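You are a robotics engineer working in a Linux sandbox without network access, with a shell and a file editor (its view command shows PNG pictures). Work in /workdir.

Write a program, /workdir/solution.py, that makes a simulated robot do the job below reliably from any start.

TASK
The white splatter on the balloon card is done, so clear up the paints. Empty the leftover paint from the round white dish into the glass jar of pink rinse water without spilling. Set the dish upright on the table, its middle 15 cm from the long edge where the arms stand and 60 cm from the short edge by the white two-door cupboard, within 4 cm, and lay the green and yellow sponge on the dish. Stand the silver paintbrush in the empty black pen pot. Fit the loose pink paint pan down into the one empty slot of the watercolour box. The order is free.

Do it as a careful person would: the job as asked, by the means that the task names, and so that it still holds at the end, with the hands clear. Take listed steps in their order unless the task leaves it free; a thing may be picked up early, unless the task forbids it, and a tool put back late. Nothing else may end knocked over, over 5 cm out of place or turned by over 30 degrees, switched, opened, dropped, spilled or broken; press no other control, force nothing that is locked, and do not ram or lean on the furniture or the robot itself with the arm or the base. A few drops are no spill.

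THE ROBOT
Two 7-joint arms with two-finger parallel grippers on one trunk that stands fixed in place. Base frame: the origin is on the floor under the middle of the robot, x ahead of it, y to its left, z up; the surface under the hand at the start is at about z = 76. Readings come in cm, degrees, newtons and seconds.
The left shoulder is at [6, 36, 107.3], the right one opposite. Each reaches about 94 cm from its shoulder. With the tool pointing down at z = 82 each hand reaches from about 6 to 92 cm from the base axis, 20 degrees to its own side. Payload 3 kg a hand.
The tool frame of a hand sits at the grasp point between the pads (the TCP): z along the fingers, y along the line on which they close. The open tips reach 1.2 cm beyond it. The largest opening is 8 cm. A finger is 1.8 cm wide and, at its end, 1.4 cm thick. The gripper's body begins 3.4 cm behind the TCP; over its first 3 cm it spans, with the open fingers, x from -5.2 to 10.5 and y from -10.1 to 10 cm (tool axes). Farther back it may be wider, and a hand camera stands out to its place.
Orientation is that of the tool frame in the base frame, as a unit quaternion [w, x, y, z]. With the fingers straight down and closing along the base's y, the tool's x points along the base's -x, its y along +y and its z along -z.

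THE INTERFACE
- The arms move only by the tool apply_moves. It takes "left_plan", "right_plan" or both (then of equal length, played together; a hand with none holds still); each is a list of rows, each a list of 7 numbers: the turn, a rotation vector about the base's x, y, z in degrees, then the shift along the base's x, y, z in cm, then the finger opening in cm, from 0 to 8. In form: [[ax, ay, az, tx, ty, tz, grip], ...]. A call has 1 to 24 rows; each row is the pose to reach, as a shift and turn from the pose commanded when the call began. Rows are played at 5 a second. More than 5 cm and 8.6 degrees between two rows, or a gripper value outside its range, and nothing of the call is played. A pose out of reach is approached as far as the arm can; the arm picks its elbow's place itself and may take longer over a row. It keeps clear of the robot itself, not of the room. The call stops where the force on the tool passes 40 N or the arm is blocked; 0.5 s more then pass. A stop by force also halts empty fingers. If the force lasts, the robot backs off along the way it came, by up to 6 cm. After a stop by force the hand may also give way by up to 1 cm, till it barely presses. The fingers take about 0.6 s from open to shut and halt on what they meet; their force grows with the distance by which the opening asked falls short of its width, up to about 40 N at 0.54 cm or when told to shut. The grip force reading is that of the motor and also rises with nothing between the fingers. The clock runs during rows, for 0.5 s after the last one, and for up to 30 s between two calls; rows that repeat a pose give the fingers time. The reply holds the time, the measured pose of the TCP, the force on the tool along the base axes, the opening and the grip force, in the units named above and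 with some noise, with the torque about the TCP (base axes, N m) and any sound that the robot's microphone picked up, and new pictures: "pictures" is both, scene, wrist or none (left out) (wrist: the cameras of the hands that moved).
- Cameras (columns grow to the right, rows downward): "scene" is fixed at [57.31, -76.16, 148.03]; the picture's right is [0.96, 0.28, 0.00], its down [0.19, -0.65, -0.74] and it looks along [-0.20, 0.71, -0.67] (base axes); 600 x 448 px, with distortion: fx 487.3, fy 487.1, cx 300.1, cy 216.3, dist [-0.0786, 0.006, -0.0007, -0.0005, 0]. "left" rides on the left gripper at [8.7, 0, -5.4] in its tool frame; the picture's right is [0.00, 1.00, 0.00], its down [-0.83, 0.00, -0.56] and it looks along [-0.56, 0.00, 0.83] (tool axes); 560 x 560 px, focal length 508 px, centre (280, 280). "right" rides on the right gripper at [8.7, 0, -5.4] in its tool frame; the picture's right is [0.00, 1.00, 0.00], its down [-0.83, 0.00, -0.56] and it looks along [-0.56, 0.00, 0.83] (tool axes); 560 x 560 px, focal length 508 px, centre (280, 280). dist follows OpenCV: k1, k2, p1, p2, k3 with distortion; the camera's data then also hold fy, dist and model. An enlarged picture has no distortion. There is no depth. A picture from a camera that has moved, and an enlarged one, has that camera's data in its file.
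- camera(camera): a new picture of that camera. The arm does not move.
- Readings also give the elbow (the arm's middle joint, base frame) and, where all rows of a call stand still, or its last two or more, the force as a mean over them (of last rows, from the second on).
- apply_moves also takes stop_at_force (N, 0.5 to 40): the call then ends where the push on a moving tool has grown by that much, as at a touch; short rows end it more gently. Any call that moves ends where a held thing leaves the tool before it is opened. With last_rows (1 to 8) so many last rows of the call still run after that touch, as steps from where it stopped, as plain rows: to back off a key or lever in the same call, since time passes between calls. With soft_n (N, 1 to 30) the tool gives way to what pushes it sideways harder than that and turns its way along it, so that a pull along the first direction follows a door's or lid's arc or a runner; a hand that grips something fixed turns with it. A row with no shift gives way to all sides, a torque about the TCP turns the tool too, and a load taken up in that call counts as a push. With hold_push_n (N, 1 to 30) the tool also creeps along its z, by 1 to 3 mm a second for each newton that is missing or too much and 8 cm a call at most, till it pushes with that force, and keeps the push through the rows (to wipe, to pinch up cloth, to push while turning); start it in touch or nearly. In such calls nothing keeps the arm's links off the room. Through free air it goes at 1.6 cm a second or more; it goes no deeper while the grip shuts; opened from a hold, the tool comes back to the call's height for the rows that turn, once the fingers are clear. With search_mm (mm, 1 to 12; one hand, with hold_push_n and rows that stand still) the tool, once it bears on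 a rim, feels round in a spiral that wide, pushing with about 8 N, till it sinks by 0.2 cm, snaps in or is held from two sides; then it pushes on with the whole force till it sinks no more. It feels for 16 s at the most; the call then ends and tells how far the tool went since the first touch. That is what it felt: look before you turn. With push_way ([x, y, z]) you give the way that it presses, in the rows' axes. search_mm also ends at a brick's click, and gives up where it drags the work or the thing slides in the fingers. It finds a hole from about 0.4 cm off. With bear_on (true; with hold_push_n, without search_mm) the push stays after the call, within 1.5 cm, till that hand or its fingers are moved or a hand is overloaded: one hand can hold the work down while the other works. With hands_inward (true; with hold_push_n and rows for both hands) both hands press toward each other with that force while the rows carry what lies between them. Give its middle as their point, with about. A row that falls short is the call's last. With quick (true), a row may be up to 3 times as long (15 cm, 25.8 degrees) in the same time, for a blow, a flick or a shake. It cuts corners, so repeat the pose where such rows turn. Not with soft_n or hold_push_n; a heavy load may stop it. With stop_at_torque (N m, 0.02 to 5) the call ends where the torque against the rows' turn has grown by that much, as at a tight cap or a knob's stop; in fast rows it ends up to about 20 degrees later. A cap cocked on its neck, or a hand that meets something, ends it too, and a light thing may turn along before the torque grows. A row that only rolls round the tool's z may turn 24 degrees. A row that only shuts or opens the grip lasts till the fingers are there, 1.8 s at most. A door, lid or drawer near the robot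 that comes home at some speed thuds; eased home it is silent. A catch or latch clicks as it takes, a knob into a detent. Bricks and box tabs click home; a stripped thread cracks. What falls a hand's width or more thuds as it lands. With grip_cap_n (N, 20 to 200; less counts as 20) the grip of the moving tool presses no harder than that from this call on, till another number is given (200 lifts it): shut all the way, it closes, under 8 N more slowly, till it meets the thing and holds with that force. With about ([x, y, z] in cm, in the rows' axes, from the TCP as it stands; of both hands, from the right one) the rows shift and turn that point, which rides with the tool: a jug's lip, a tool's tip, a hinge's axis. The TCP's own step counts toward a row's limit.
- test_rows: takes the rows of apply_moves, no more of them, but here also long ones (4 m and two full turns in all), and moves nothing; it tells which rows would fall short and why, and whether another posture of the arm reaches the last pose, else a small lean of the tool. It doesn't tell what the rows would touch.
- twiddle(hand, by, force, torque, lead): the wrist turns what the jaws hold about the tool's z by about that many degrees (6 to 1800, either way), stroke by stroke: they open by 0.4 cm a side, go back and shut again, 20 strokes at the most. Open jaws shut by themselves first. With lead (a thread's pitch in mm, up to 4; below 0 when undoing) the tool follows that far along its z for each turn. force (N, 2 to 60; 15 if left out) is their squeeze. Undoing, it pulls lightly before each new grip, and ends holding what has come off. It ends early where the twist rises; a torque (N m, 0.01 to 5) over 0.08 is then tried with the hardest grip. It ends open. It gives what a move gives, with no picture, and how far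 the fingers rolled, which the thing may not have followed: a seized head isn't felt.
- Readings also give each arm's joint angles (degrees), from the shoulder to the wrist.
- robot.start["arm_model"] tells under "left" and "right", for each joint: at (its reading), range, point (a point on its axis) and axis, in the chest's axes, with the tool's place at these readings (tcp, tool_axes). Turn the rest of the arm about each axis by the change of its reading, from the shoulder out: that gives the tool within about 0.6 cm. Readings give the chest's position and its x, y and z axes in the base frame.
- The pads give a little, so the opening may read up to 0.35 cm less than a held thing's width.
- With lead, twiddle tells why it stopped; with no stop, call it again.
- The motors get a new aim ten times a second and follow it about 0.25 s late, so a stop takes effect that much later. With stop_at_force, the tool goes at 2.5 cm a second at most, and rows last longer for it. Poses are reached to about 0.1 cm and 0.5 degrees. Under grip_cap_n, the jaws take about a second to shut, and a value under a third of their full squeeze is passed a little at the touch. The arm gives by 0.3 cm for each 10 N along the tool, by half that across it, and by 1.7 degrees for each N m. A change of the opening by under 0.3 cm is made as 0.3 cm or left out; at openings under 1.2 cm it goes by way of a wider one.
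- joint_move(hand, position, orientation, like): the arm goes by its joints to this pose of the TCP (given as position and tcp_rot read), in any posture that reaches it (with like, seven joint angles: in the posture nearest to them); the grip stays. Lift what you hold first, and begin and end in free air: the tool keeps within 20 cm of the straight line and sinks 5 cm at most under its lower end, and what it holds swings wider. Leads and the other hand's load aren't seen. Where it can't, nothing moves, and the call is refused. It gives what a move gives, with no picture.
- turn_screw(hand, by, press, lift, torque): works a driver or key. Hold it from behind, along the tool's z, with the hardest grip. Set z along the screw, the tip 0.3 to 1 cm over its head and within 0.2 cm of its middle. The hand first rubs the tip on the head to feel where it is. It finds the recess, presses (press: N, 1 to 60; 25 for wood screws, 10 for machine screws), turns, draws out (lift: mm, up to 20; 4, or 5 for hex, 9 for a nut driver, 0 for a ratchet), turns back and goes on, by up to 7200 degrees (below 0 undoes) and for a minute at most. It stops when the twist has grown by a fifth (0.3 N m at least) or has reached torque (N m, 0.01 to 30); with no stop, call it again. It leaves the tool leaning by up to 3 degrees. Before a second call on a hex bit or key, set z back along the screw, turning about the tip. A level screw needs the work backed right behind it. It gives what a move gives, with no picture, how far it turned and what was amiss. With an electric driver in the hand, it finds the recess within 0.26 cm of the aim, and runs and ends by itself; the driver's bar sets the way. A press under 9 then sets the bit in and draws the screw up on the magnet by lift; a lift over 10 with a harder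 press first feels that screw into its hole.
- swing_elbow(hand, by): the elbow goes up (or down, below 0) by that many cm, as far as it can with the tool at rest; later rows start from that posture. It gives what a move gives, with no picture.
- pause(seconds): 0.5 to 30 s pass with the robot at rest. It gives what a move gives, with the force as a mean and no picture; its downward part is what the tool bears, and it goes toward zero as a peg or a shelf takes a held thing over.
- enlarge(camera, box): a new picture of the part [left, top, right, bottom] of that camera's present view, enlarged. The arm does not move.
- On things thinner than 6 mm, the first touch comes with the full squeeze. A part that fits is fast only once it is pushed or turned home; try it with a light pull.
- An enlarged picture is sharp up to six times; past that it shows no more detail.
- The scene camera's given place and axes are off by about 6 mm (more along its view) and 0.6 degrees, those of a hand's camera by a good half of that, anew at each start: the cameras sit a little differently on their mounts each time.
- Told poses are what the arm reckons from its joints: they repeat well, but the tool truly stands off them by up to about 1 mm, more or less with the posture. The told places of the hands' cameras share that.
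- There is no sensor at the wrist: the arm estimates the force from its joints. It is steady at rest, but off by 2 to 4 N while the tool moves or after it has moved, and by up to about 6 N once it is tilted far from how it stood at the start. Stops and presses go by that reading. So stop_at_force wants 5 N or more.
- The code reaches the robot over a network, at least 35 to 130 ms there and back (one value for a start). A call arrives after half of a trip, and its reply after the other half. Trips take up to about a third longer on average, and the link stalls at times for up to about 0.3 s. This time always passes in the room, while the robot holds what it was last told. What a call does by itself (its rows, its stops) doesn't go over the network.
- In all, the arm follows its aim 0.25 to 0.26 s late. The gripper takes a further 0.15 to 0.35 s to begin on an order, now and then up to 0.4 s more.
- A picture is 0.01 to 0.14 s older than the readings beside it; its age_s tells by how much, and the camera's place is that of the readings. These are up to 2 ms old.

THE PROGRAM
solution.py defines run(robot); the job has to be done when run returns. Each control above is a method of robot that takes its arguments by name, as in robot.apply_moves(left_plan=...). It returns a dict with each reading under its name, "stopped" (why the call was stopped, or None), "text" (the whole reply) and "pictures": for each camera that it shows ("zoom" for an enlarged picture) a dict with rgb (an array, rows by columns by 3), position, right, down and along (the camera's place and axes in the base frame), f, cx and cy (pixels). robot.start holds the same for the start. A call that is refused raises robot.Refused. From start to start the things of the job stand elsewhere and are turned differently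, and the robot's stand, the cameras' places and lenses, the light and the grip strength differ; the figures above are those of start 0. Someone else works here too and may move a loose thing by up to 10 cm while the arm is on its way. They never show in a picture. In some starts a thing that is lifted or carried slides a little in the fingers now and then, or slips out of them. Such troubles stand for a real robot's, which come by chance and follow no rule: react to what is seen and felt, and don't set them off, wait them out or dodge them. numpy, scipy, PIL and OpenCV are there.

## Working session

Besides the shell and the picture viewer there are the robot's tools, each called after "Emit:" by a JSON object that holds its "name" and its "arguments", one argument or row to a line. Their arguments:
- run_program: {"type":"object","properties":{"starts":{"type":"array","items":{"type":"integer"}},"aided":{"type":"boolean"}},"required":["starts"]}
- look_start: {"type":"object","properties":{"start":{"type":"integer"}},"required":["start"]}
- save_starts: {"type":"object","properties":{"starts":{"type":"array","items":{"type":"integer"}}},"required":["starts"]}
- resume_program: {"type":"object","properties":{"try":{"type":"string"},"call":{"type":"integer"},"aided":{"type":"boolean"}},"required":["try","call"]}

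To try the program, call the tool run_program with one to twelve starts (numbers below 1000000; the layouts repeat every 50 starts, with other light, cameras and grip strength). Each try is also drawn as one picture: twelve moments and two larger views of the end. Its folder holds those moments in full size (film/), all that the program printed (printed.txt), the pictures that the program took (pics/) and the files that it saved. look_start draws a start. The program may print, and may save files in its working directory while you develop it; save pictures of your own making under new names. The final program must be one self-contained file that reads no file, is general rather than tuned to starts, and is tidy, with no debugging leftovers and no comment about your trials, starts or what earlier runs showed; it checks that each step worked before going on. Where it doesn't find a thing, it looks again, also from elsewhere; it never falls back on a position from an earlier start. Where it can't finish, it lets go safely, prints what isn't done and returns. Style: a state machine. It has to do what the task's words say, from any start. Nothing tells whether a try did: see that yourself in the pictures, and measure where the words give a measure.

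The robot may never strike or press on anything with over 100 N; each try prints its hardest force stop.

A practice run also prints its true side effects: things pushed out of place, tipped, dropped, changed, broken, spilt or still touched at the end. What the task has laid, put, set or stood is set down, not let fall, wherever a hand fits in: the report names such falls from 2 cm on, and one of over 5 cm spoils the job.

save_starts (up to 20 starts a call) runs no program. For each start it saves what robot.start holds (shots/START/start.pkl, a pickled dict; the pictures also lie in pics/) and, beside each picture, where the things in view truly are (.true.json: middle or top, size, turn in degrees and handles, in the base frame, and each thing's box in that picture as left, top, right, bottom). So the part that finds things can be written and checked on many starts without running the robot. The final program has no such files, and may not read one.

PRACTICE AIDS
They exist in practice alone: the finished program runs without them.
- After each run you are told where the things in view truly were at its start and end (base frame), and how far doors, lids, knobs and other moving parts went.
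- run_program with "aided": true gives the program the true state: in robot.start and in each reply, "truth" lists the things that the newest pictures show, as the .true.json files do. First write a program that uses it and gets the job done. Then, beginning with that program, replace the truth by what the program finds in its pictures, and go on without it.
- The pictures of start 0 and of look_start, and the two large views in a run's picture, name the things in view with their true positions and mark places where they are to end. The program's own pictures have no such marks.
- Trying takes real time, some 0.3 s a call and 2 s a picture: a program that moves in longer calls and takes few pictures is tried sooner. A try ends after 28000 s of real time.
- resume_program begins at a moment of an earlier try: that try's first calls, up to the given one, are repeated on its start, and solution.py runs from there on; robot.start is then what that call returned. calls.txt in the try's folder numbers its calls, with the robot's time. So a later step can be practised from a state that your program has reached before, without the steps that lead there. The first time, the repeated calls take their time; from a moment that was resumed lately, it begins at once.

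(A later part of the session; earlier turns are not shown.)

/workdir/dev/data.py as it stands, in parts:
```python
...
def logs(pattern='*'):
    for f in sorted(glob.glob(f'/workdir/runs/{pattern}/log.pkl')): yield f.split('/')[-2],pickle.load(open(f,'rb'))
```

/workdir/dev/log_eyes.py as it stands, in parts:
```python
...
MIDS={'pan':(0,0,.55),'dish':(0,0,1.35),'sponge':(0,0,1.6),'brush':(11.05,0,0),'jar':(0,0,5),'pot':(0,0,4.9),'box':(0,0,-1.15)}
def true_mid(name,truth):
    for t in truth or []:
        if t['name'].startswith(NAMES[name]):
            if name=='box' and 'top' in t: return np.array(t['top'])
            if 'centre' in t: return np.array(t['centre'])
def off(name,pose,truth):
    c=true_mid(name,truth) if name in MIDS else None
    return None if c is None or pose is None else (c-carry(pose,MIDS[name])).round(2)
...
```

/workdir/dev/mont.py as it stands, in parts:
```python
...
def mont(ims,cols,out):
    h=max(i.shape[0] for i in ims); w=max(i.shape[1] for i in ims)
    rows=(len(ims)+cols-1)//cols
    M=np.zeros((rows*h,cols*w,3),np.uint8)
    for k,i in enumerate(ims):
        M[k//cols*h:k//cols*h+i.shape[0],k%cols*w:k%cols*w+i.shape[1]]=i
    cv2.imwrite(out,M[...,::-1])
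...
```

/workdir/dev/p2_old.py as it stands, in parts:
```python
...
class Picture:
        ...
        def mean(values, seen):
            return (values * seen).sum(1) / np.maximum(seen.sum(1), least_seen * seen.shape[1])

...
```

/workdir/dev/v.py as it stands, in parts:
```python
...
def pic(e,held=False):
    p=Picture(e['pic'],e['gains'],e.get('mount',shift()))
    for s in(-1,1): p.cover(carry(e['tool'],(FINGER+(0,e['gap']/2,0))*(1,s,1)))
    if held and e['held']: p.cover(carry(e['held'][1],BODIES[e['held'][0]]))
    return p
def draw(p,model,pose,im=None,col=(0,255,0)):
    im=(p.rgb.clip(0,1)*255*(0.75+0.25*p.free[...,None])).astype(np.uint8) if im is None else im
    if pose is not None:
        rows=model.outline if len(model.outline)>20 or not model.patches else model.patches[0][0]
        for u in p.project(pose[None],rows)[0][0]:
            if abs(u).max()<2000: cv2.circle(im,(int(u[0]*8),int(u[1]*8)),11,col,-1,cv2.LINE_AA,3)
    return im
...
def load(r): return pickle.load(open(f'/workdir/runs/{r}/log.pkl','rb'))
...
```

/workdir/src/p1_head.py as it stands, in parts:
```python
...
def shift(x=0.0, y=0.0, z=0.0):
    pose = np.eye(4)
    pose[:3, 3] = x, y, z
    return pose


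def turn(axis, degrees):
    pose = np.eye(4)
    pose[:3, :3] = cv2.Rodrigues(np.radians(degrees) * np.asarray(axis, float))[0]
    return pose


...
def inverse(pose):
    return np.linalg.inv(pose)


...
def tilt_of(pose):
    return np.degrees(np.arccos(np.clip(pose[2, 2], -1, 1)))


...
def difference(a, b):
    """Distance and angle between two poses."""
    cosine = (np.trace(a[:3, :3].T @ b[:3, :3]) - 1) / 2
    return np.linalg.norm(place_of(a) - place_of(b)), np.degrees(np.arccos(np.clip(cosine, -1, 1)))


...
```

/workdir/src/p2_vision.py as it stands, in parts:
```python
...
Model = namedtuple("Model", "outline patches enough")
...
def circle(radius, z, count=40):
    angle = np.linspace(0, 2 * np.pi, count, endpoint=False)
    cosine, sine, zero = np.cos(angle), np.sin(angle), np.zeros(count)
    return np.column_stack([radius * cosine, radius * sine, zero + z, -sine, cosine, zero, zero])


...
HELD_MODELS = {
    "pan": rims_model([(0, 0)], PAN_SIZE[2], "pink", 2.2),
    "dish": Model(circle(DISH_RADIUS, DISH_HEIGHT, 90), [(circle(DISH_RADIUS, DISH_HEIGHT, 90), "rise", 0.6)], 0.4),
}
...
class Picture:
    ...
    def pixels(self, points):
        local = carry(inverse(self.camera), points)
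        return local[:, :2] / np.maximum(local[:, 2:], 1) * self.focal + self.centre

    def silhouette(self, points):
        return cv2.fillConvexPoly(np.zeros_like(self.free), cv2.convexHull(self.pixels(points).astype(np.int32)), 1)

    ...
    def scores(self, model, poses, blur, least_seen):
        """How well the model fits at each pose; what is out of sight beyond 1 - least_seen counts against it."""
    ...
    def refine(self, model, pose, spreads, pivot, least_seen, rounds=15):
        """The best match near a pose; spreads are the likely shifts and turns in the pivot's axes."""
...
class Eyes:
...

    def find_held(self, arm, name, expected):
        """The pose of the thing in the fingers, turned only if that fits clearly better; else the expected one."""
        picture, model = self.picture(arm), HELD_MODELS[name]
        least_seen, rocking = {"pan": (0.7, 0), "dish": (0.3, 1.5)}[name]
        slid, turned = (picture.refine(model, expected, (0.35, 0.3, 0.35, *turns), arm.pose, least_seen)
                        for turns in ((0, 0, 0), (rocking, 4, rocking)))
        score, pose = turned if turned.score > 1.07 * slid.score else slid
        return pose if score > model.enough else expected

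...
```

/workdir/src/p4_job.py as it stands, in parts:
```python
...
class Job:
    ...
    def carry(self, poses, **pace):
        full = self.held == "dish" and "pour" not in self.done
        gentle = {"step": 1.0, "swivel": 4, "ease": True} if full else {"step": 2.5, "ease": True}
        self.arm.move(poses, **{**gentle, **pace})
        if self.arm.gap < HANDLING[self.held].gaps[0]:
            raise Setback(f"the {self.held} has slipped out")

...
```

View /workdir/view/a.png

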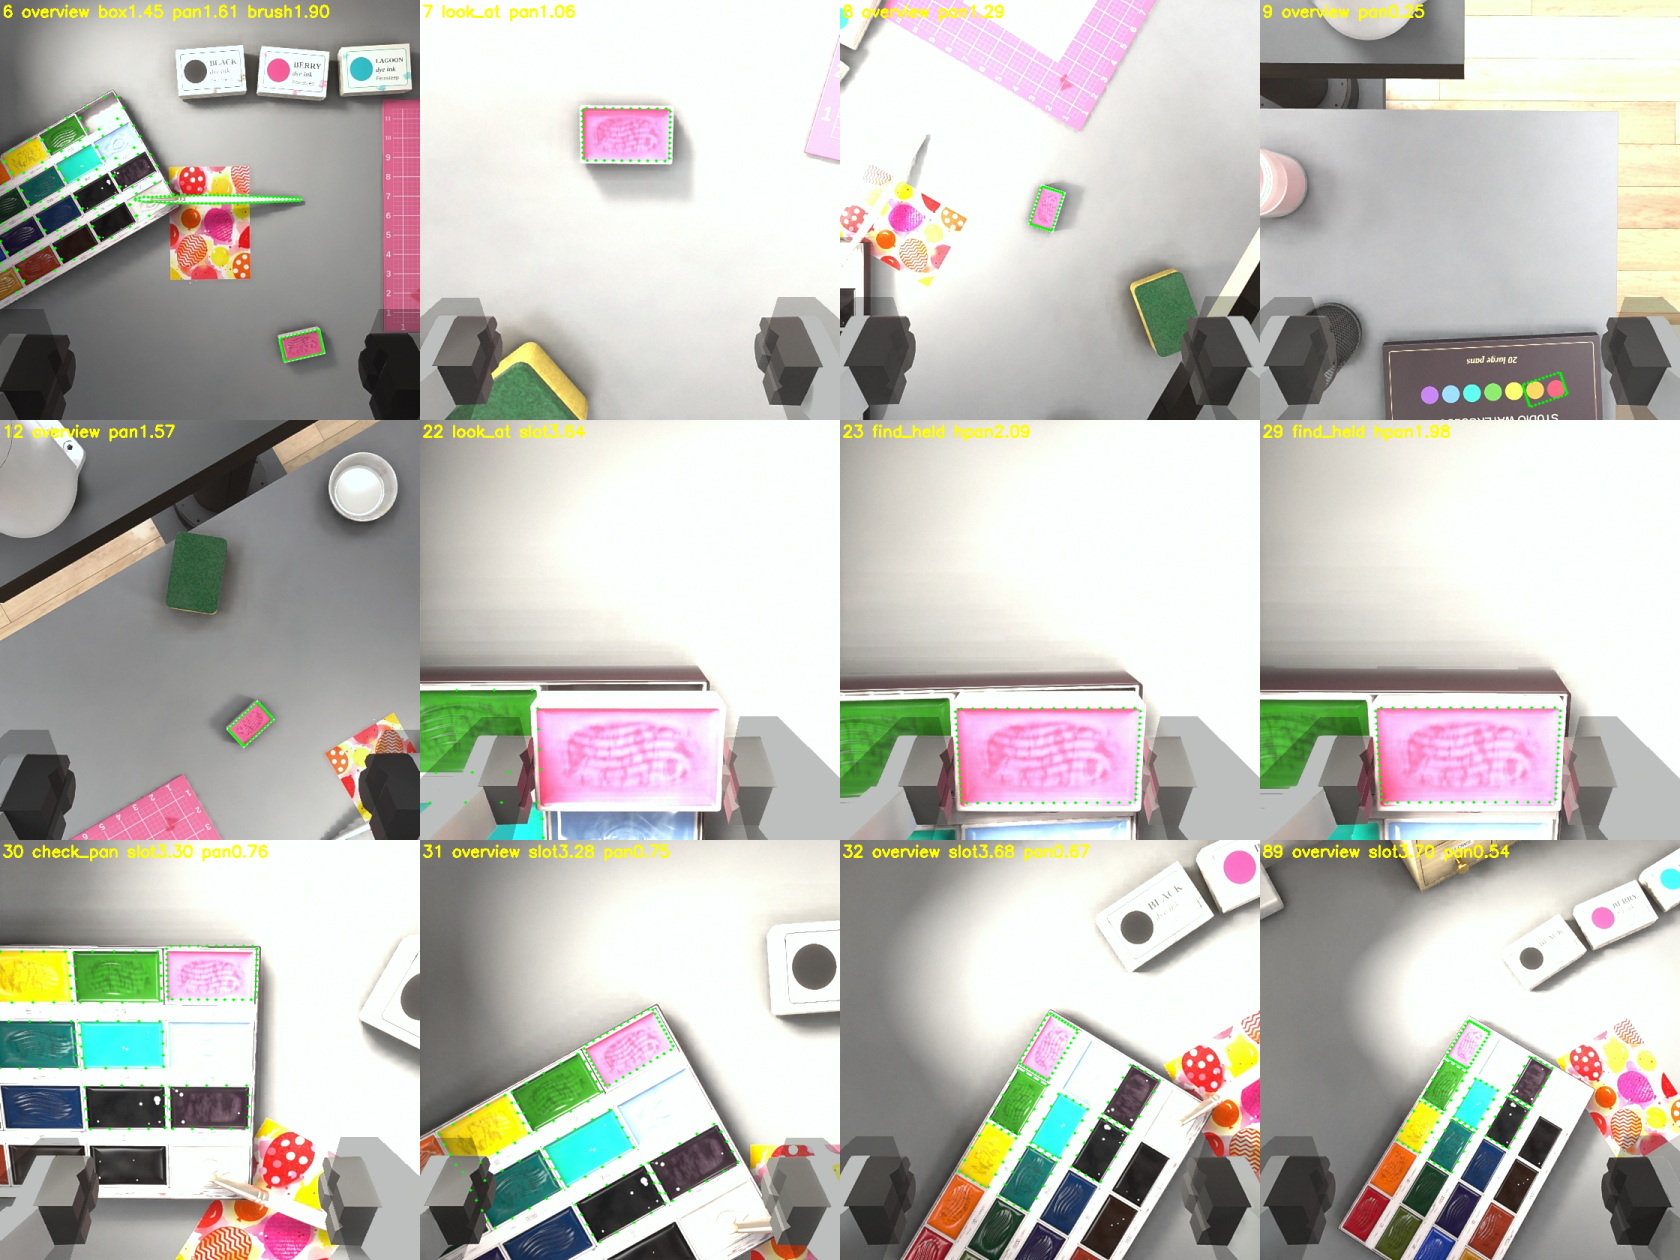

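```bash
cd /workdir && export OMP_NUM_THREADS=1 OPENBLAS_NUM_THREADS=1 && cat dev/data.py | head -40; cat > dev/t1.py <<'E'
from v import *
rows=[]
for r,L in logs('02[0-2]*'):
    out={}
    for i,e in enumerate(L):
        t=true_mid('pan',e['truth'])
        raw=e['pic']['rgb']; clip=(raw.min(2)>245).mean()
        o=out.setdefault(e['arm'],dict(clip=[],h=[],s=[],med=[]))
        o['clip'].append(clip); o['med'].append(np.median(raw))
        if t is None or e['mode']=='watch': continue
        p=pic(e); m=p.silhouette(carry(shift(*t),circle(1.0,.55)[:,:3]))*p.free>0
        if m.sum()<50: continue
        h,s,v=cv2.split(cv2.cvtColor(cv2.GaussianBlur(p.rgb,(0,0),1),cv2.COLOR_RGB2HSV))
        if 280<np.median(h[m])<360 and np.median(s[m])>.08: o['h'].append(np.median(h[m])); o['s'].append(np.median(s[m]))
    print(r,' | '.join('%s clip %.2f med %d-%d h %s s %s'%(a,max(o['clip']),min(o['med']),max(o['med']),np.round(np.percentile(o['h'] or [0],[0,100])),np.round(np.percentile(o['s'] or [0],[0,100]),2)) for a,o in sorted(out.items())))
E
python3 dev/t1.py
```

```text
import sys,pickle,glob,numpy as np,cv2
sys.path.insert(0,'/workdir/dev')
from mont import mont
def source(*files): return ''.join(open('/workdir/'+f).read()+'\n' for f in files)
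def logs(pattern='*'):
    for f in sorted(glob.glob(f'/workdir/runs/{pattern}/log.pkl')): yield f.split('/')[-2],pickle.load(open(f,'rb'))
020_start0 left clip 0.03 med 91-158 h [336. 336.] s [0.42 0.42] | right clip 0.10 med 94-194 h [325. 342.] s [0.31 0.62]
020_start1 left clip 0.14 med 86-199 h [330. 341.] s [0.39 0.61] | right clip 0.07 med 90-150 h [340. 340.] s [0.59 0.59]
020_start11 left clip 0.04 med 90-143 h [339. 339.] s [0.45 0.45] | right clip 0.05 med 83-158 h [340. 342.] s [0.55 0.62]
020_start2 left clip 0.01 med 89-143 h [340. 341.] s [0.4  0.57] | right clip 0.08 med 98-188 h [337. 344.] s [0.46 0.61]
020_start4 left clip 0.02 med 68-125 h [307. 340.] s [0.24 0.6 ] | right clip 0.06 med 84-163 h [331. 343.] s [0.49 0.63]
020_start6 left clip 0.02 med 90-145 h [339. 339.] s [0.42 0.42] | right clip 0.06 med 86-157 h [340. 343.] s [0.52 0.62]
020_start7 left clip 0.05 med 83-124 h [342. 342.] s [0.44 0.44] | right clip 0.04 med 84-150 h [341. 345.] s [0.55 0.62]
020_start8 left clip 0.06 med 81-198 h [315. 315.] s [0.35 0.35] | right clip 0.10 med 112-200 h [312. 338.] s [0.26 0.6 ]
021_start0 left clip 0.06 med 92-152 h [335. 335.] s [0.39 0.39] | right clip 0.09 med 102-182 h [332. 341.] s [0.39 0.62]
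021_start10 left clip 0.07 med 100-157 h [321. 341.] s [0.36 0.59] | right clip 0.13 med 93-204 h [321. 343.] s [0.37 0.63]
021_start12 left clip 0.06 med 99-170 h [329. 329.] s [0.39 0.39] | right clip 0.11 med 98-179 h [333. 339.] s [0.47 0.59]
021_start13 left clip 0.04 med 85-127 h [328. 328.] s [0.43 0.43] | right clip 0.11 med 102-189 h [323. 339.] s [0.39 0.6 ]
021_start14 left clip 0.13 med 88-198 h [328. 341.] s [0.37 0.61] | right clip 0.03 med 115-155 h [340. 340.] s [0.58 0.58]
021_start15 left clip 0.01 med 83-123 h [343. 343.] s [0.45 0.45] | right clip 0.11 med 103-205 h [337. 345.] s [0.34 0.61]
021_start16 left clip 0.07 med 93-145 h [322. 322.] s [0.34 0.34] | right clip 0.02 med 96-168 h [332. 340.] s [0.43 0.61]
021_start17 left clip 0.05 med 87-150 h [326. 326.] s [0.37 0.37] | right clip 0.12 med 114-179 h [330. 340.] s [0.41 0.6 ]
021_start19 left clip 0.06 med 89-205 h [314. 340.] s [0.33 0.6 ] | right clip 0.02 med 106-138 h [340. 340.] s [0.59 0.6 ]
022_start18 left clip 0.07 med 90-194 h [329. 341.] s [0.35 0.61] | right clip 0.04 med 111-138 h [341. 341.] s [0.58 0.59]
022_start20 left clip 0.02 med 90-133 h [329. 329.] s [0.4 0.4] | right clip 0.11 med 77-193 h [317. 340.] s [0.32 0.61]
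022_start21 left clip 0.10 med 78-183 h [322. 322.] s [0.39 0.39] | right clip 0.05 med 119-176 h [328. 336.] s [0.45 0.58]
022_start22 left clip 0.18 med 104-206 h [315. 340.] s [0.3  0.61] | right clip 0.16 med 103-179 h [338. 340.] s [0.55 0.59]
022_start23 left clip 0.04 med 84-161 h [338. 341.] s [0.41 0.59] | right clip 0.00 med 82-160 h [339. 342.] s [0.48 0.63]
022_start24 left clip 0.07 med 98-174 h [337. 343.] s [0.4  0.61] | right clip 0.06 med 99-164 h [340. 341.] s [0.52 0.52]
022_start25 left clip 0.18 med 107-184 h [314. 314.] s [0.33 0.33] | right clip 0.12 med 73-196 h [321. 339.] s [0.36 0.6 ]
022_start26 left clip 0.02 med 103-167 h [341. 341.] s [0.41 0.41] | right clip 0.09 med 111-192 h [336. 343.] s [0.38 0.61]
022_start27 left clip 0.47 med 149-253 h [301. 342.] s [0.12 0.58] | right clip 0.04 med 103-159 h [330. 340.] s [0.29 0.59]
022_start28 left clip 0.07 med 95-147 h [332. 332.] s [0.35 0.35] | right clip 0.10 med 115-190 h [337. 344.] s [0.4 0.6]
022_start29 left clip 0.03 med 97-152 h [326. 326.] s [0.38 0.38] | right clip 0.18 med 120-194 h [325. 340.] s [0.4  0.59]
```

```bash
cd /workdir && export OMP_NUM_THREADS=1 OPENBLAS_NUM_THREADS=1 && ls shots | wc -l; ls shots | tr '\n' ' '; ls runs/022_start27/pics | head -20; cat > dev/t1.py <<'E'
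from v import *
import os
for d in sorted(os.listdir('/workdir/shots'),key=int):
    s=pickle.load(open(f'/workdir/shots/{d}/start.pkl','rb'))
    print(d,' '.join('%s m%d c%.2f'%(k[0],np.median(v['rgb']),(v['rgb'].min(2)>245).mean()) for k,v in s['pictures'].items()),end=' | ')
E
python3 dev/t1.py
```

```text
30
0 1 10 11 12 13 14 15 16 17 18 19 2 20 21 22 23 24 25 26 27 28 29 3 4 5 6 7 8 9 000_left.json
000_left.png
000_right.json
000_right.png
000_scene.json
000_scene.png
007_left.json
007_left.png
010_left.json
010_left.png
013_left.json
013_left.png
017_left.json
017_left.png
026_right.json
026_right.png
028_right.json
028_right.png
033_right.json
033_right.png
0 s m113 c0.00 r m121 c0.01 l m125 c0.06 | 1 s m127 c0.01 r m131 c0.03 l m105 c0.00 | 2 s m116 c0.01 r m136 c0.04 l m114 c0.01 | 3 s m142 c0.01 r m147 c0.05 l m121 c0.04 | 4 s m132 c0.03 r m116 c0.02 l m108 c0.00 | 5 s m113 c0.02 r m129 c0.04 l m121 c0.00 | 6 s m132 c0.01 r m117 c0.01 l m115 c0.00 | 7 s m127 c0.01 r m117 c0.00 l m111 c0.02 | 8 s m139 c0.00 r m135 c0.05 l m136 c0.03 | 9 s m122 c0.00 r m122 c0.00 l m126 c0.02 | 10 s m128 c0.00 r m116 c0.02 l m126 c0.01 | 11 s m124 c0.01 r m124 c0.03 l m100 c0.00 | 12 s m152 c0.04 r m117 c0.00 l m112 c0.00 | 13 s m113 c0.00 r m121 c0.02 l m105 c0.00 | 14 s m133 c0.00 r m122 c0.02 l m113 c0.00 | 15 s m123 c0.01 r m128 c0.02 l m100 c0.01 | 16 s m134 c0.01 r m113 c0.00 l m130 c0.02 | 17 s m140 c0.01 r m132 c0.03 l m131 c0.03 | 18 s m111 c0.00 r m119 c0.01 l m103 c0.00 | 19 s m124 c0.01 r m122 c0.00 l m105 c0.00 | 20 s m120 c0.01 r m127 c0.02 l m110 c0.02 | 21 s m157 c0.03 r m134 c0.02 l m134 c0.04 | 22 s m143 c0.00 r m111 c0.00 l m142 c0.02 | 23 s m132 c0.00 r m112 c0.00 l m118 c0.04 | 24 s m139 c0.01 r m141 c0.07 l m111 c0.04 | 25 s m148 c0.03 r m136 c0.03 l m105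 c0.03 | 26 s m145 c0.01 r m147 c0.05 l m119 c0.00 | 27 s m135 c0.02 r m122 c0.00 l m168 c0.13 | 28 s m143 c0.02 r m128 c0.01 l m136 c0.04 | 29 s m169 c0.06 r m126 c0.02 l m131 c0.06 | 
```

```bash
cd /workdir && export OMP_NUM_THREADS=1 OPENBLAS_NUM_THREADS=1 && python3 dev/v.py 022_start27 330 0 1 2 3 10 11 33 37 38 47 54 55 56 57 60 69 80 81 88 92
```

```text
(no output)
```

View /workdir/view/a.png

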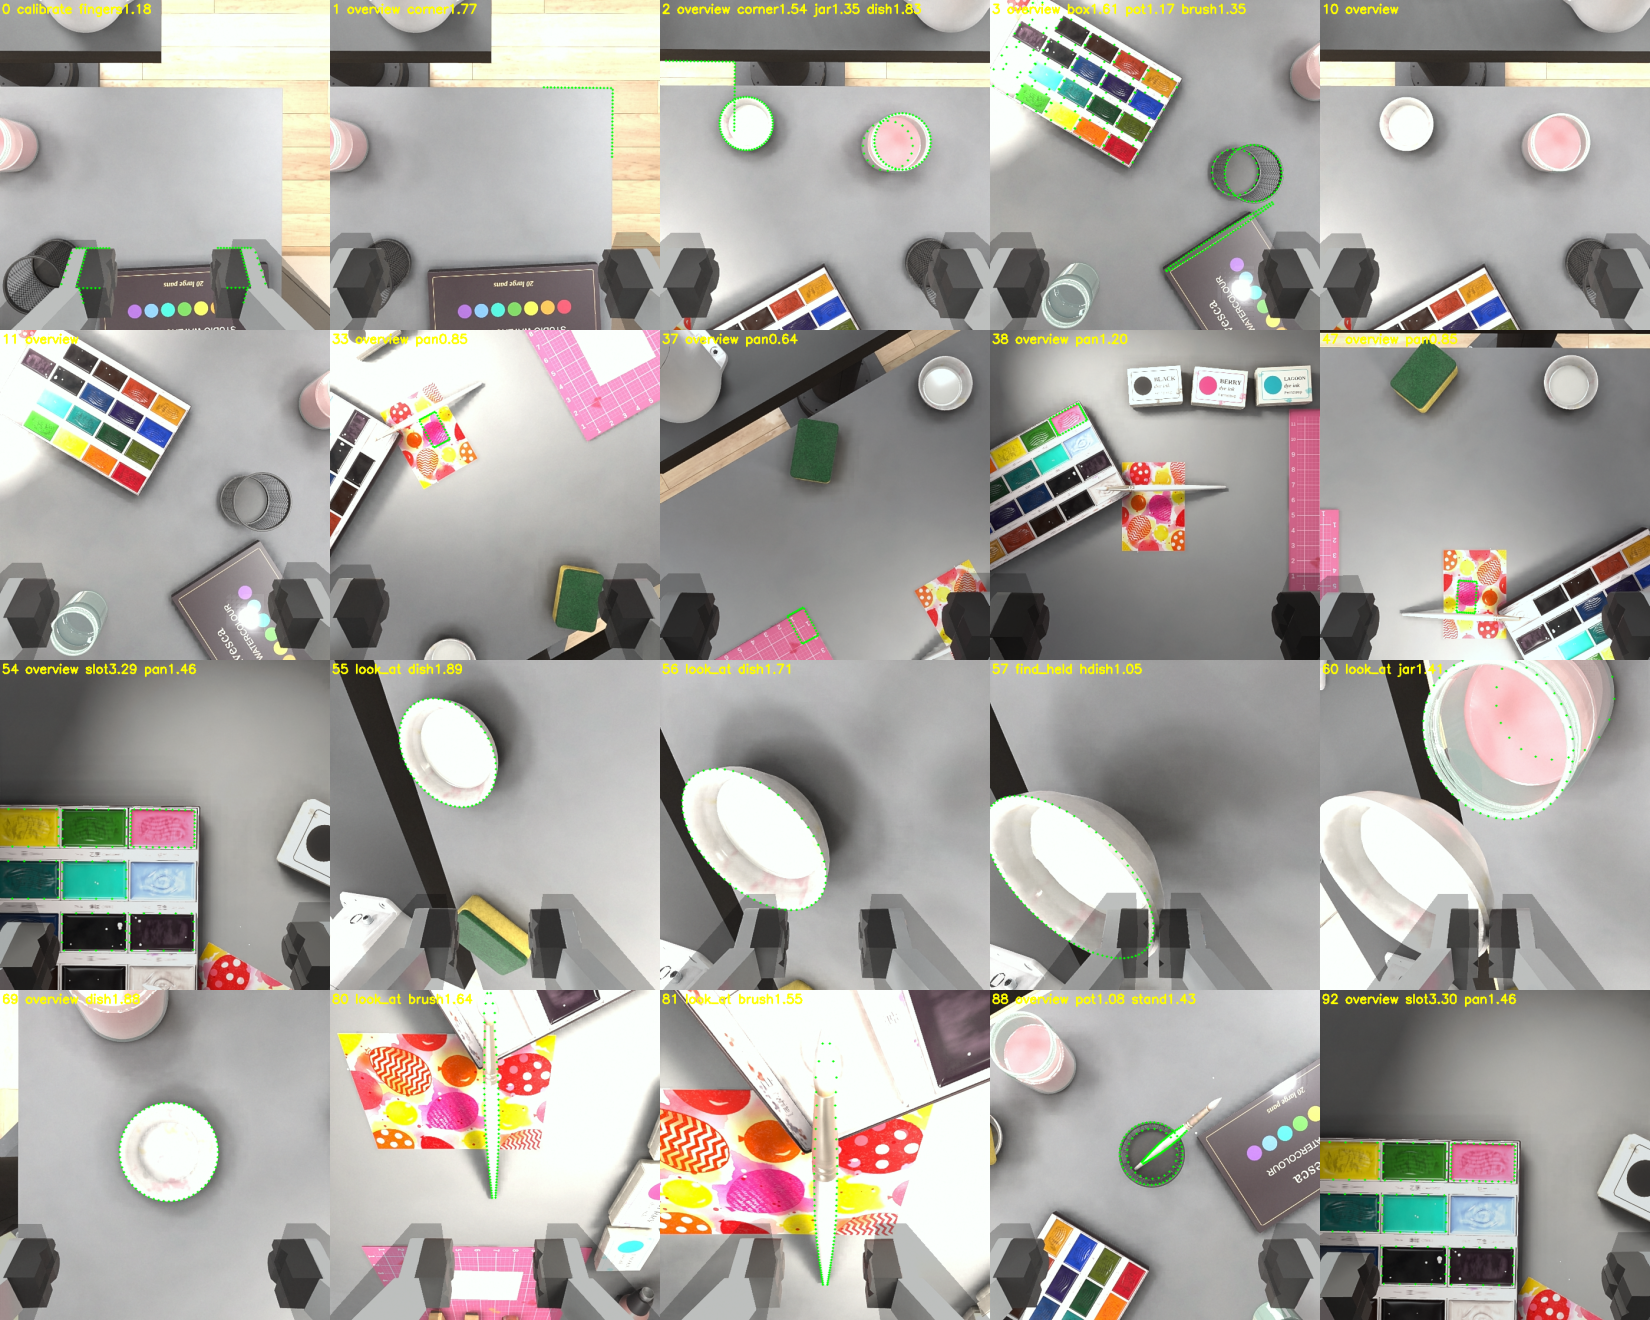

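```bash
cd /workdir && export OMP_NUM_THREADS=1 OPENBLAS_NUM_THREADS=1 && cat > dev/t1.py <<'E'
from v import *
ims=[]
for r,L in logs('02[12]*'):
    o=[]
    for i,e in enumerate(L):
        for n,name,res in e['notes']:
            if n=='find_held' and name=='dish':
                d=off('dish',res,e['truth']); d0=off('dish',e['held'][1],e['truth'])
                if d is None: o.append('-'); continue
                o.append('#%d %.1f(exp %.1f) t%.0f'%(i,np.linalg.norm(d),np.linalg.norm(d0),tilt_of(res)))
                if np.linalg.norm(d)>.75:
                    p=pic(e); im=draw(p,HELD_MODELS['dish'],res); t=true_mid('dish',e['truth'])
                    draw(p,HELD_MODELS['dish'],shift(*t)@shift(z=-1.35),im,(255,0,0))
                    cv2.putText(im,f'{r} {i} {d}',(3,22),0,.6,(255,255,0),2); ims.append(cv2.resize(im,(420,420),interpolation=cv2.INTER_AREA))
    print(r,' | '.join(o))
mont(ims[:12],4,'/workdir/view/a.png')
E
python3 dev/t1.py
```

```text
021_start0 #19 0.2(exp 0.2) t2 | #20 0.2(exp 0.2) t0 | #29 0.2(exp 0.2) t0 | #30 0.4(exp 0.2) t0
021_start10 #19 0.2(exp 0.1) t1 | #20 0.2(exp 0.2) t0 | #29 0.2(exp 0.2) t0 | #30 0.2(exp 0.2) t0
021_start12 #19 0.4(exp 0.1) t3 | #20 0.4(exp 0.4) t3 | #29 0.4(exp 0.4) t0 | #30 0.4(exp 0.4) t0
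021_start13 #19 0.2(exp 0.2) t2 | #20 0.3(exp 0.2) t0 | #29 0.2(exp 0.2) t0 | #30 0.3(exp 0.3) t0
021_start14 #19 0.1(exp 0.3) t2 | #20 0.2(exp 0.2) t0 | #29 0.2(exp 0.2) t0 | #30 0.2(exp 0.2) t0
021_start15 #19 0.2(exp 0.2) t1 | #20 0.1(exp 0.2) t0 | #29 0.3(exp 0.2) t1 | #30 0.3(exp 0.2) t1
021_start16 #19 0.2(exp 0.2) t2 | #20 0.1(exp 0.1) t0 | #29 0.2(exp 0.1) t0 | #30 0.1(exp 0.2) t0
021_start17 #19 0.2(exp 0.2) t3 | #20 0.2(exp 0.2) t0 | #29 0.3(exp 0.3) t0 | #30 0.2(exp 0.3) t1
021_start19 #22 0.2(exp 0.2) t2 | #23 0.3(exp 0.2) t0 | #32 0.2(exp 0.2) t0 | #33 0.2(exp 0.3) t0
022_start18 #19 0.1(exp 0.1) t1 | #20 0.2(exp 0.2) t0 | #29 0.2(exp 0.2) t0 | #30 0.2(exp 0.2) t0
022_start20 #19 0.2(exp 0.2) t2 | #20 0.2(exp 0.2) t0 | #29 1.5(exp 0.2) t12 | #30 1.4(exp 1.4) t0
022_start21 #19 0.2(exp 0.1) t2 | #20 0.2(exp 0.3) t0 | #29 0.1(exp 0.2) t0 | #30 0.7(exp 0.2) t6
022_start22 #25 0.2(exp 0.2) t2 | #26 0.1(exp 0.2) t0 | #35 0.2(exp 0.2) t0 | #36 0.3(exp 0.2) t1
022_start23 #19 0.2(exp 0.2) t2 | #20 0.3(exp 0.6) t0 | #29 0.3(exp 0.3) t0 | #30 0.3(exp 0.3) t1
022_start24 #19 1.0(exp 0.2) t4 | #20 1.6(exp 1.1) t2 | #29 1.6(exp 1.6) t0 | #30 1.6(exp 1.6) t0
022_start25 #19 0.2(exp 0.2) t0 | #20 0.1(exp 0.1) t2 | #29 0.1(exp 0.2) t0 | #30 0.2(exp 0.0) t1
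022_start26 #19 0.1(exp 0.2) t2 | #20 0.2(exp 0.1) t0 | #29 0.2(exp 0.3) t0 | #30 0.2(exp 0.2) t0
022_start27 #57 0.3(exp 0.8) t2 | #58 0.4(exp 0.4) t0 | #67 0.4(exp 0.3) t0 | #68 0.5(exp 0.4) t0
022_start28 #19 0.2(exp 0.1) t2 | #20 0.3(exp 0.4) t0 | #29 0.3(exp 0.3) t0 | #30 0.4(exp 0.8) t2
022_start29 #21 0.3(exp 0.2) t4 | #22 0.3(exp 0.3) t0 | #31 0.1(exp 0.2) t0 | #32 0.2(exp 0.1) t0
```

View /workdir/view/a.png

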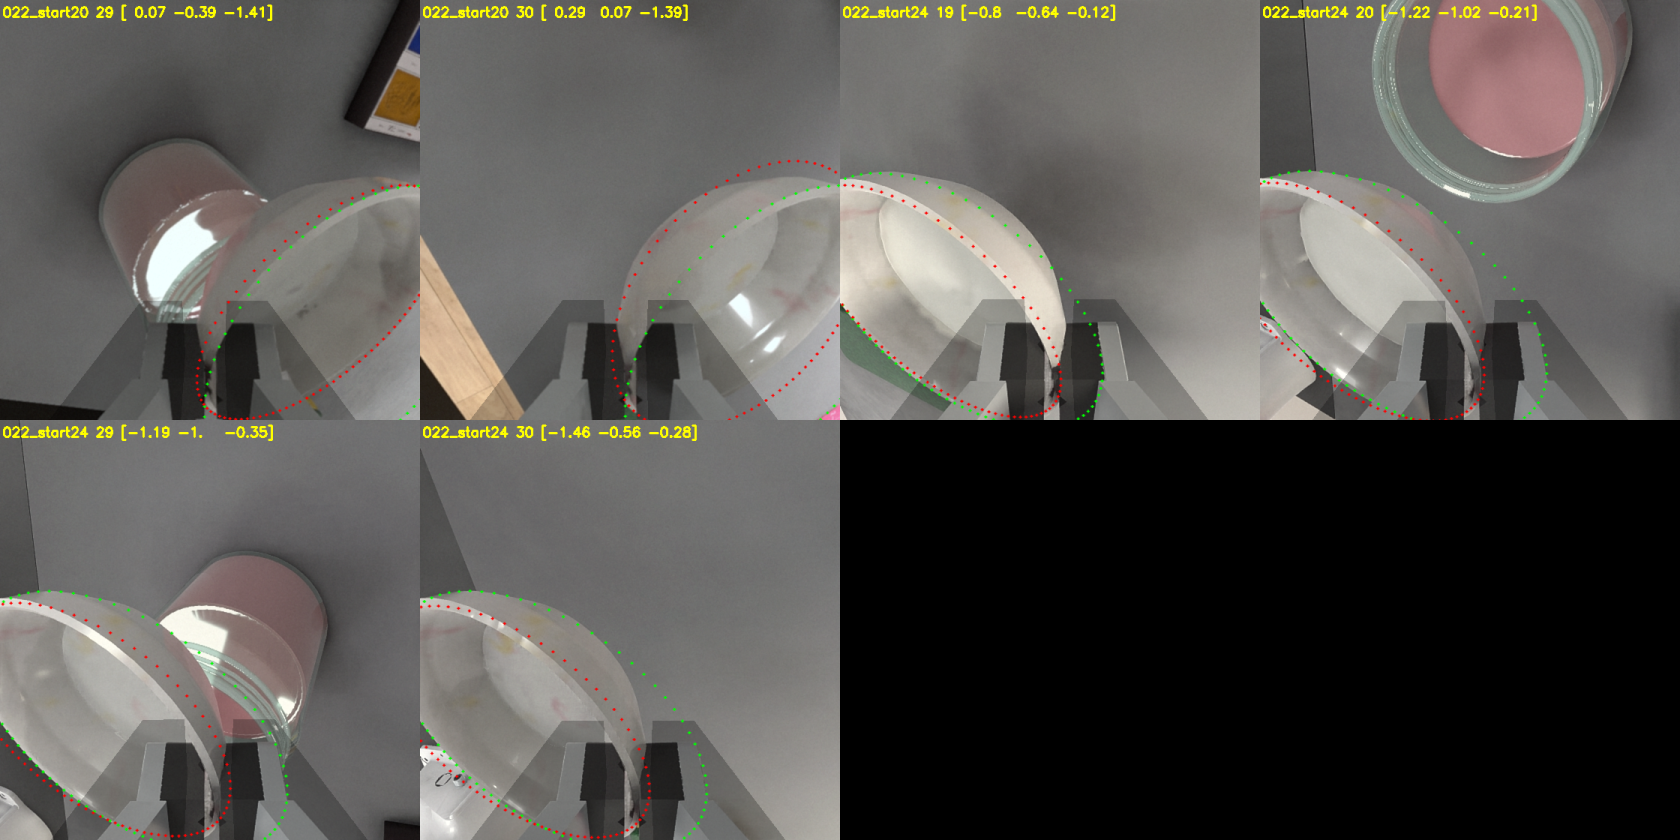

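```bash
cd /workdir && export OMP_NUM_THREADS=1 OPENBLAS_NUM_THREADS=1 && cat > dev/t1.py <<'E'
from v import *
prof=((0,.3,.8,1.5,2.7),(2.5,3.0,3.4,3.8,4.25))
def bowl(p,pose,prof):
    rows=np.vstack([circle(np.interp(z,*prof),z,90) for z in np.linspace(0,2.7,19)])
    px=p.pixels(carry(pose,rows[:,:3])).astype(np.float32)
    return rows[cv2.convexHull(px,returnPoints=False)[:,0]]
ims=[]
for r,i in (('022_start27',56),('022_start24',18),('022_start24',19),('022_start24',20),('022_start20',18),('022_start20',19)):
    e=load(r)[i]; p=pic(e); t=shift(*true_mid('dish',e['truth']))@shift(z=-1.35)
    rows=bowl(p,t,prof); im=(p.rgb.clip(0,1)*255).astype(np.uint8)
    for u,z in zip(p.pixels(carry(t,rows[:,:3])),rows[:,2]):
        cv2.circle(im,(int(u[0]*8),int(u[1]*8)),9,(255,0,0) if z>2.6 else (0,0,255) if z<.01 else (0,200,0) if z<.85 else (255,0,255),-1,cv2.LINE_AA,3)
    ims.append(im)
mont(ims,3,'/workdir/view/a.png')
E
python3 dev/t1.py
```

```text
(no output)
```

View /workdir/view/a.png

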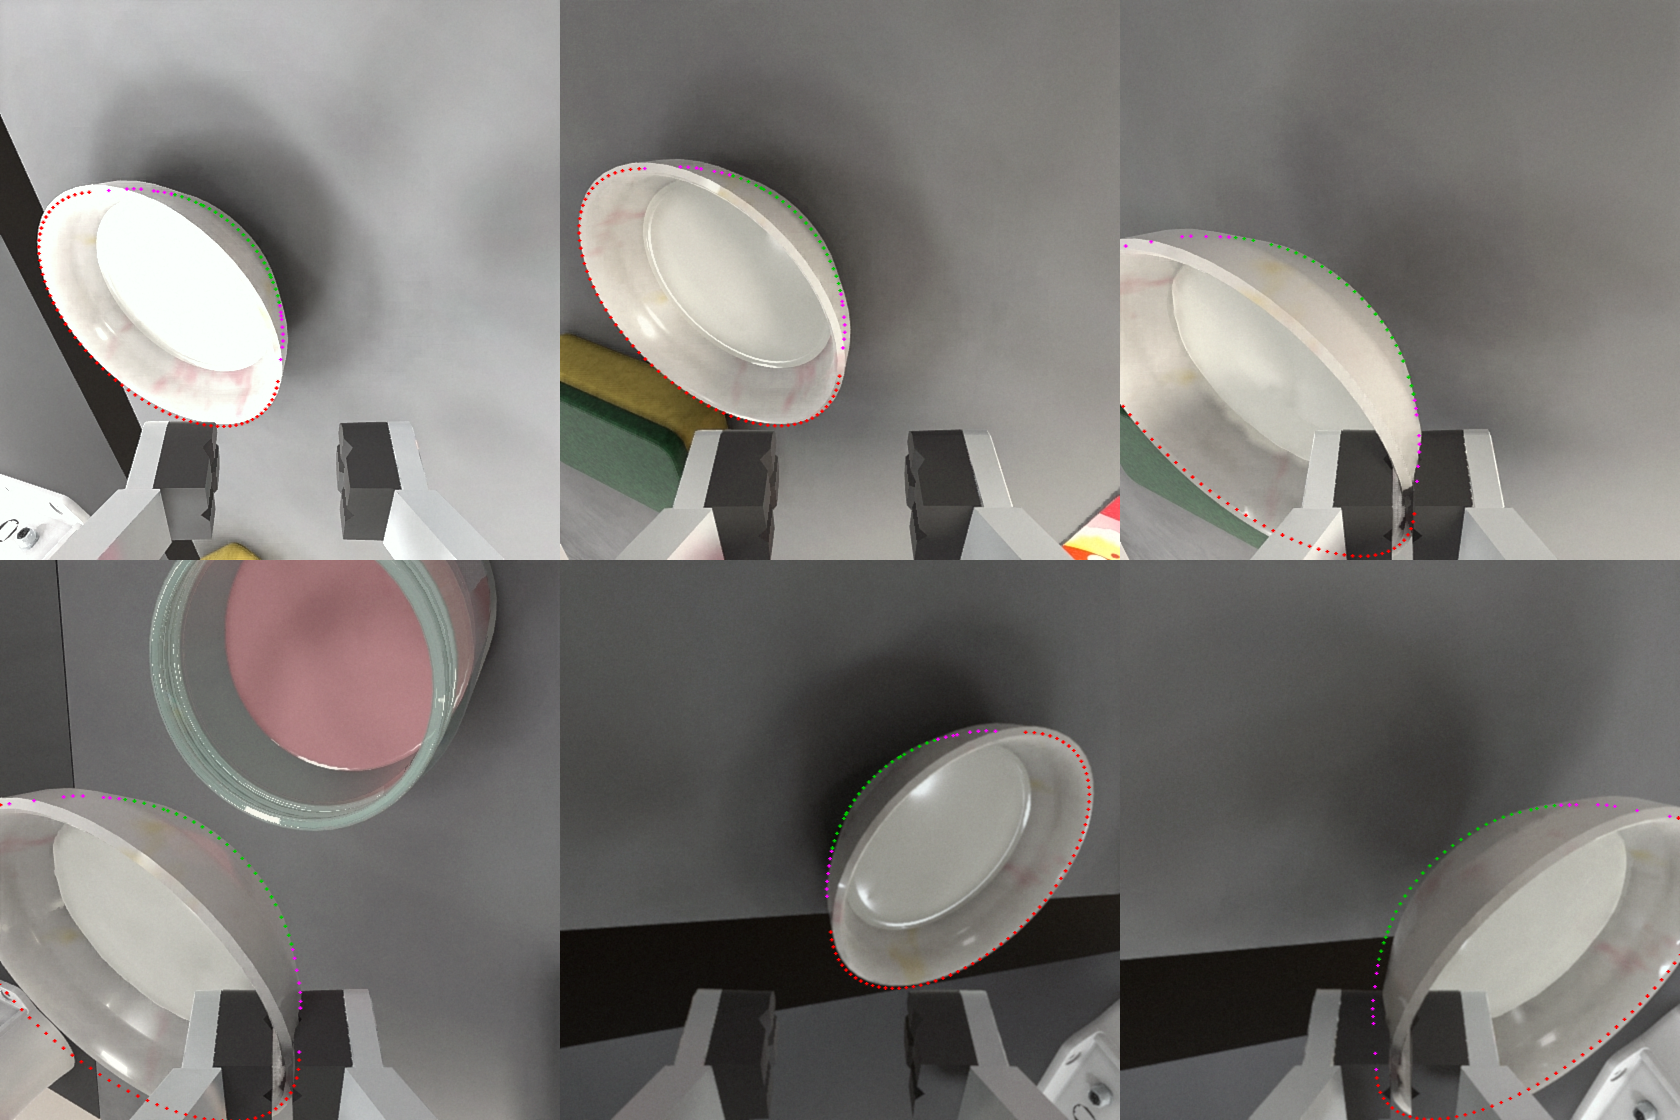

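```bash
cd /workdir && export OMP_NUM_THREADS=1 OPENBLAS_NUM_THREADS=1 && cat > dev/t1.py <<'E'
from v import *
from scipy import optimize
def bowl(p,pose,prof):
    rows=np.vstack([circle(np.interp(z,*prof),z,120) for z in np.linspace(0,2.7,28)])
    px=p.pixels(carry(pose,rows[:,:3])).astype(np.float32)
    r=rows[cv2.convexHull(px,returnPoints=False)[:,0]]
    return r[r[:,2]<2.6]
D=[]
for r,L in logs('022*'):
    E=[e for e in L if e['mode']=='look_at' and e['name']=='dish' and not e['held']][1:2]+[e for e in L if e['mode']=='find_held' and e['name']=='dish'][1:2]
    for e in E:
        p=pic(e); t=true_mid('dish',e['truth'])
        if t is None: continue
        m=p.refine(HELD_MODELS['dish'],shift(*t)@shift(z=-1.35),(.05,.05,.05,.7,.7,0),shift(*t),.3); p.layers.clear(); D.append((p,m.pose))
zs=(0,.3,.8,1.4,2.0,2.7)
def cost(x,blur): return -np.mean([p.scores(Model(bowl(p,t,(zs,(x[0]-.5,*x,4.25))),[],0),t[None],blur,.3)[0] for p,t in D])
x=np.array([3.0,3.4,3.8,4.05])
for blur in (4,2):
    x=optimize.minimize(cost,x,args=(blur,),method='Nelder-Mead',options=dict(maxfev=120,initial_simplex=np.vstack([x,x+.08*np.eye(4)]))).x; print(x,cost(x,blur))
E
time python3 dev/t1.py
```

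```text
[2.96 3.33 3.76 4.02] -0.6162312
[2.97 3.31 3.77 4.06] -0.5883274
real	0m12.506s
user	0m11.704s
sys	0m0.375s
```

```bash
cd /workdir && export OMP_NUM_THREADS=1 OPENBLAS_NUM_THREADS=1 && cat > dev/t1.py <<'E'
from v import *
prof=((0,.3,1.4,2.7),(2.5,2.97,3.8,4.27))
prof=((0,.3,.8,1.4,2.0,2.7),(2.5,2.97,3.32,3.77,4.05,4.25))
def bowl(p,pose):
    rows=np.vstack([circle(np.interp(z,*prof),z,120) for z in np.linspace(0,2.7,28)])
    px=p.pixels(carry(pose,rows[:,:3])).astype(np.float32)
    r=rows[cv2.convexHull(px,returnPoints=False)[:,0]]
    return r[r[:,2]<2.6]
rim=circle(4.25,2.7,120)
V={'old':lambda p,t:HELD_MODELS['dish'],
   'sil':lambda p,t:Model(np.vstack([rim,bowl(p,t)]),[(rim,'rise',.3)],0),
   'sil2':lambda p,t:Model(rim,[(rim,'rise',.3),(bowl(p,t),'edges',.7)],0),
   'sil3':lambda p,t:Model(np.vstack([rim,circle(4.0,2.7,60)]),[(rim,'rise',.3),(bowl(p,t),'edges',.7)],0)}
R={}
rng=np.random.default_rng(0)
for r,L in logs('02[12]*'):
    E=[e for e in L if e['mode']=='find_held' and e['name']=='dish']
    if true_mid('dish',E[0]['truth']) is None: continue
    for e in E:
        p=pic(e); t=true_mid('dish',e['truth'])
        base=e['tool']@inverse(E[0]['tool'])@E[0]['held'][1]
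        base=shift(*(t-carry(base,MIDS['dish'])))@base
        for kind in ('none','slid'):
            ex=base if kind=='none' else e['tool']@shift(rng.uniform(-.5,.5),0,rng.uniform(-.7,0))@turn(Y,rng.uniform(-4,4))@inverse(e['tool'])@base
            R.setdefault((kind,'expected'),[]).append((np.linalg.norm(t-carry(ex,MIDS['dish'])),difference(ex,base)[1],0))
            for k,f in V.items():
              for nm,sp in (('y',(.35,.3,.35,1.5,4,1.5)),('noy',(.35,.04,.35,1,4,1))):
                if k=='old' and nm=='noy' or k!='old' and nm=='y' and k!='sil2': continue
                m=p.refine(f(p,ex),ex,sp,e['tool'],.3)
                R.setdefault((kind,k+nm),[]).append((np.linalg.norm(t-carry(m.pose,MIDS['dish'])),difference(m.pose,base)[1],m.score))
for k,v in sorted(R.items()):
    v=np.array(v); print(k,len(v),'err',np.percentile(v[:,0],[50,90,97,100]),'ang',np.percentile(v[:,1],[50,90,100]),'score',np.percentile(v[:,2],[0,10,50]))
E
time python3 dev/t1.py
```

```text
('none', 'expected') 80 err [0. 0. 0. 0.] ang [0. 0. 0.] score [0. 0. 0.]
('none', 'oldy') 80 err [0.22 0.41 0.44 0.52] ang [2.33 3.82 5.4 ] score [0.28 0.56 0.89]
('none', 'sil2noy') 80 err [0.17 0.21 0.3  0.4 ] ang [2.09 2.83 3.95] score [0.52 0.74 1.01]
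('none', 'sil2y') 80 err [0.17 0.22 0.33 0.46] ang [2.21 3.27 4.51] score [0.55 0.74 1.01]
('none', 'sil3noy') 80 err [0.18 0.23 0.25 0.31] ang [2.2  2.75 3.69] score [0.51 0.73 0.96]
('none', 'silnoy') 80 err [0.17 0.23 0.35 0.46] ang [2.06 2.78 3.89] score [0.26 0.47 0.65]
('slid', 'expected') 80 err [0.48 0.7  0.81 0.86] ang [2.37 3.73 3.98] score [0. 0. 0.]
('slid', 'oldy') 80 err [0.22 0.43 1.07 1.4 ] ang [ 2.39  3.52 13.71] score [0.34 0.59 0.89]
('slid', 'sil2noy') 80 err [0.17 0.23 0.3  0.51] ang [2.26 3.23 4.8 ] score [0.41 0.75 1.  ]
('slid', 'sil2y') 80 err [0.17 0.23 0.4  1.36] ang [ 2.39  3.54 11.93] score [0.57 0.75 1.  ]
('slid', 'sil3noy') 80 err [0.18 0.23 0.29 0.3 ] ang [2.2  3.21 3.72] score [0.52 0.73 0.96]
('slid', 'silnoy') 80 err [0.17 0.23 0.31 0.86] ang [2.15 2.81 4.43] score [0.27 0.48 0.65]
real	2m9.832s
user	2m5.520s
sys	0m0.447s
```

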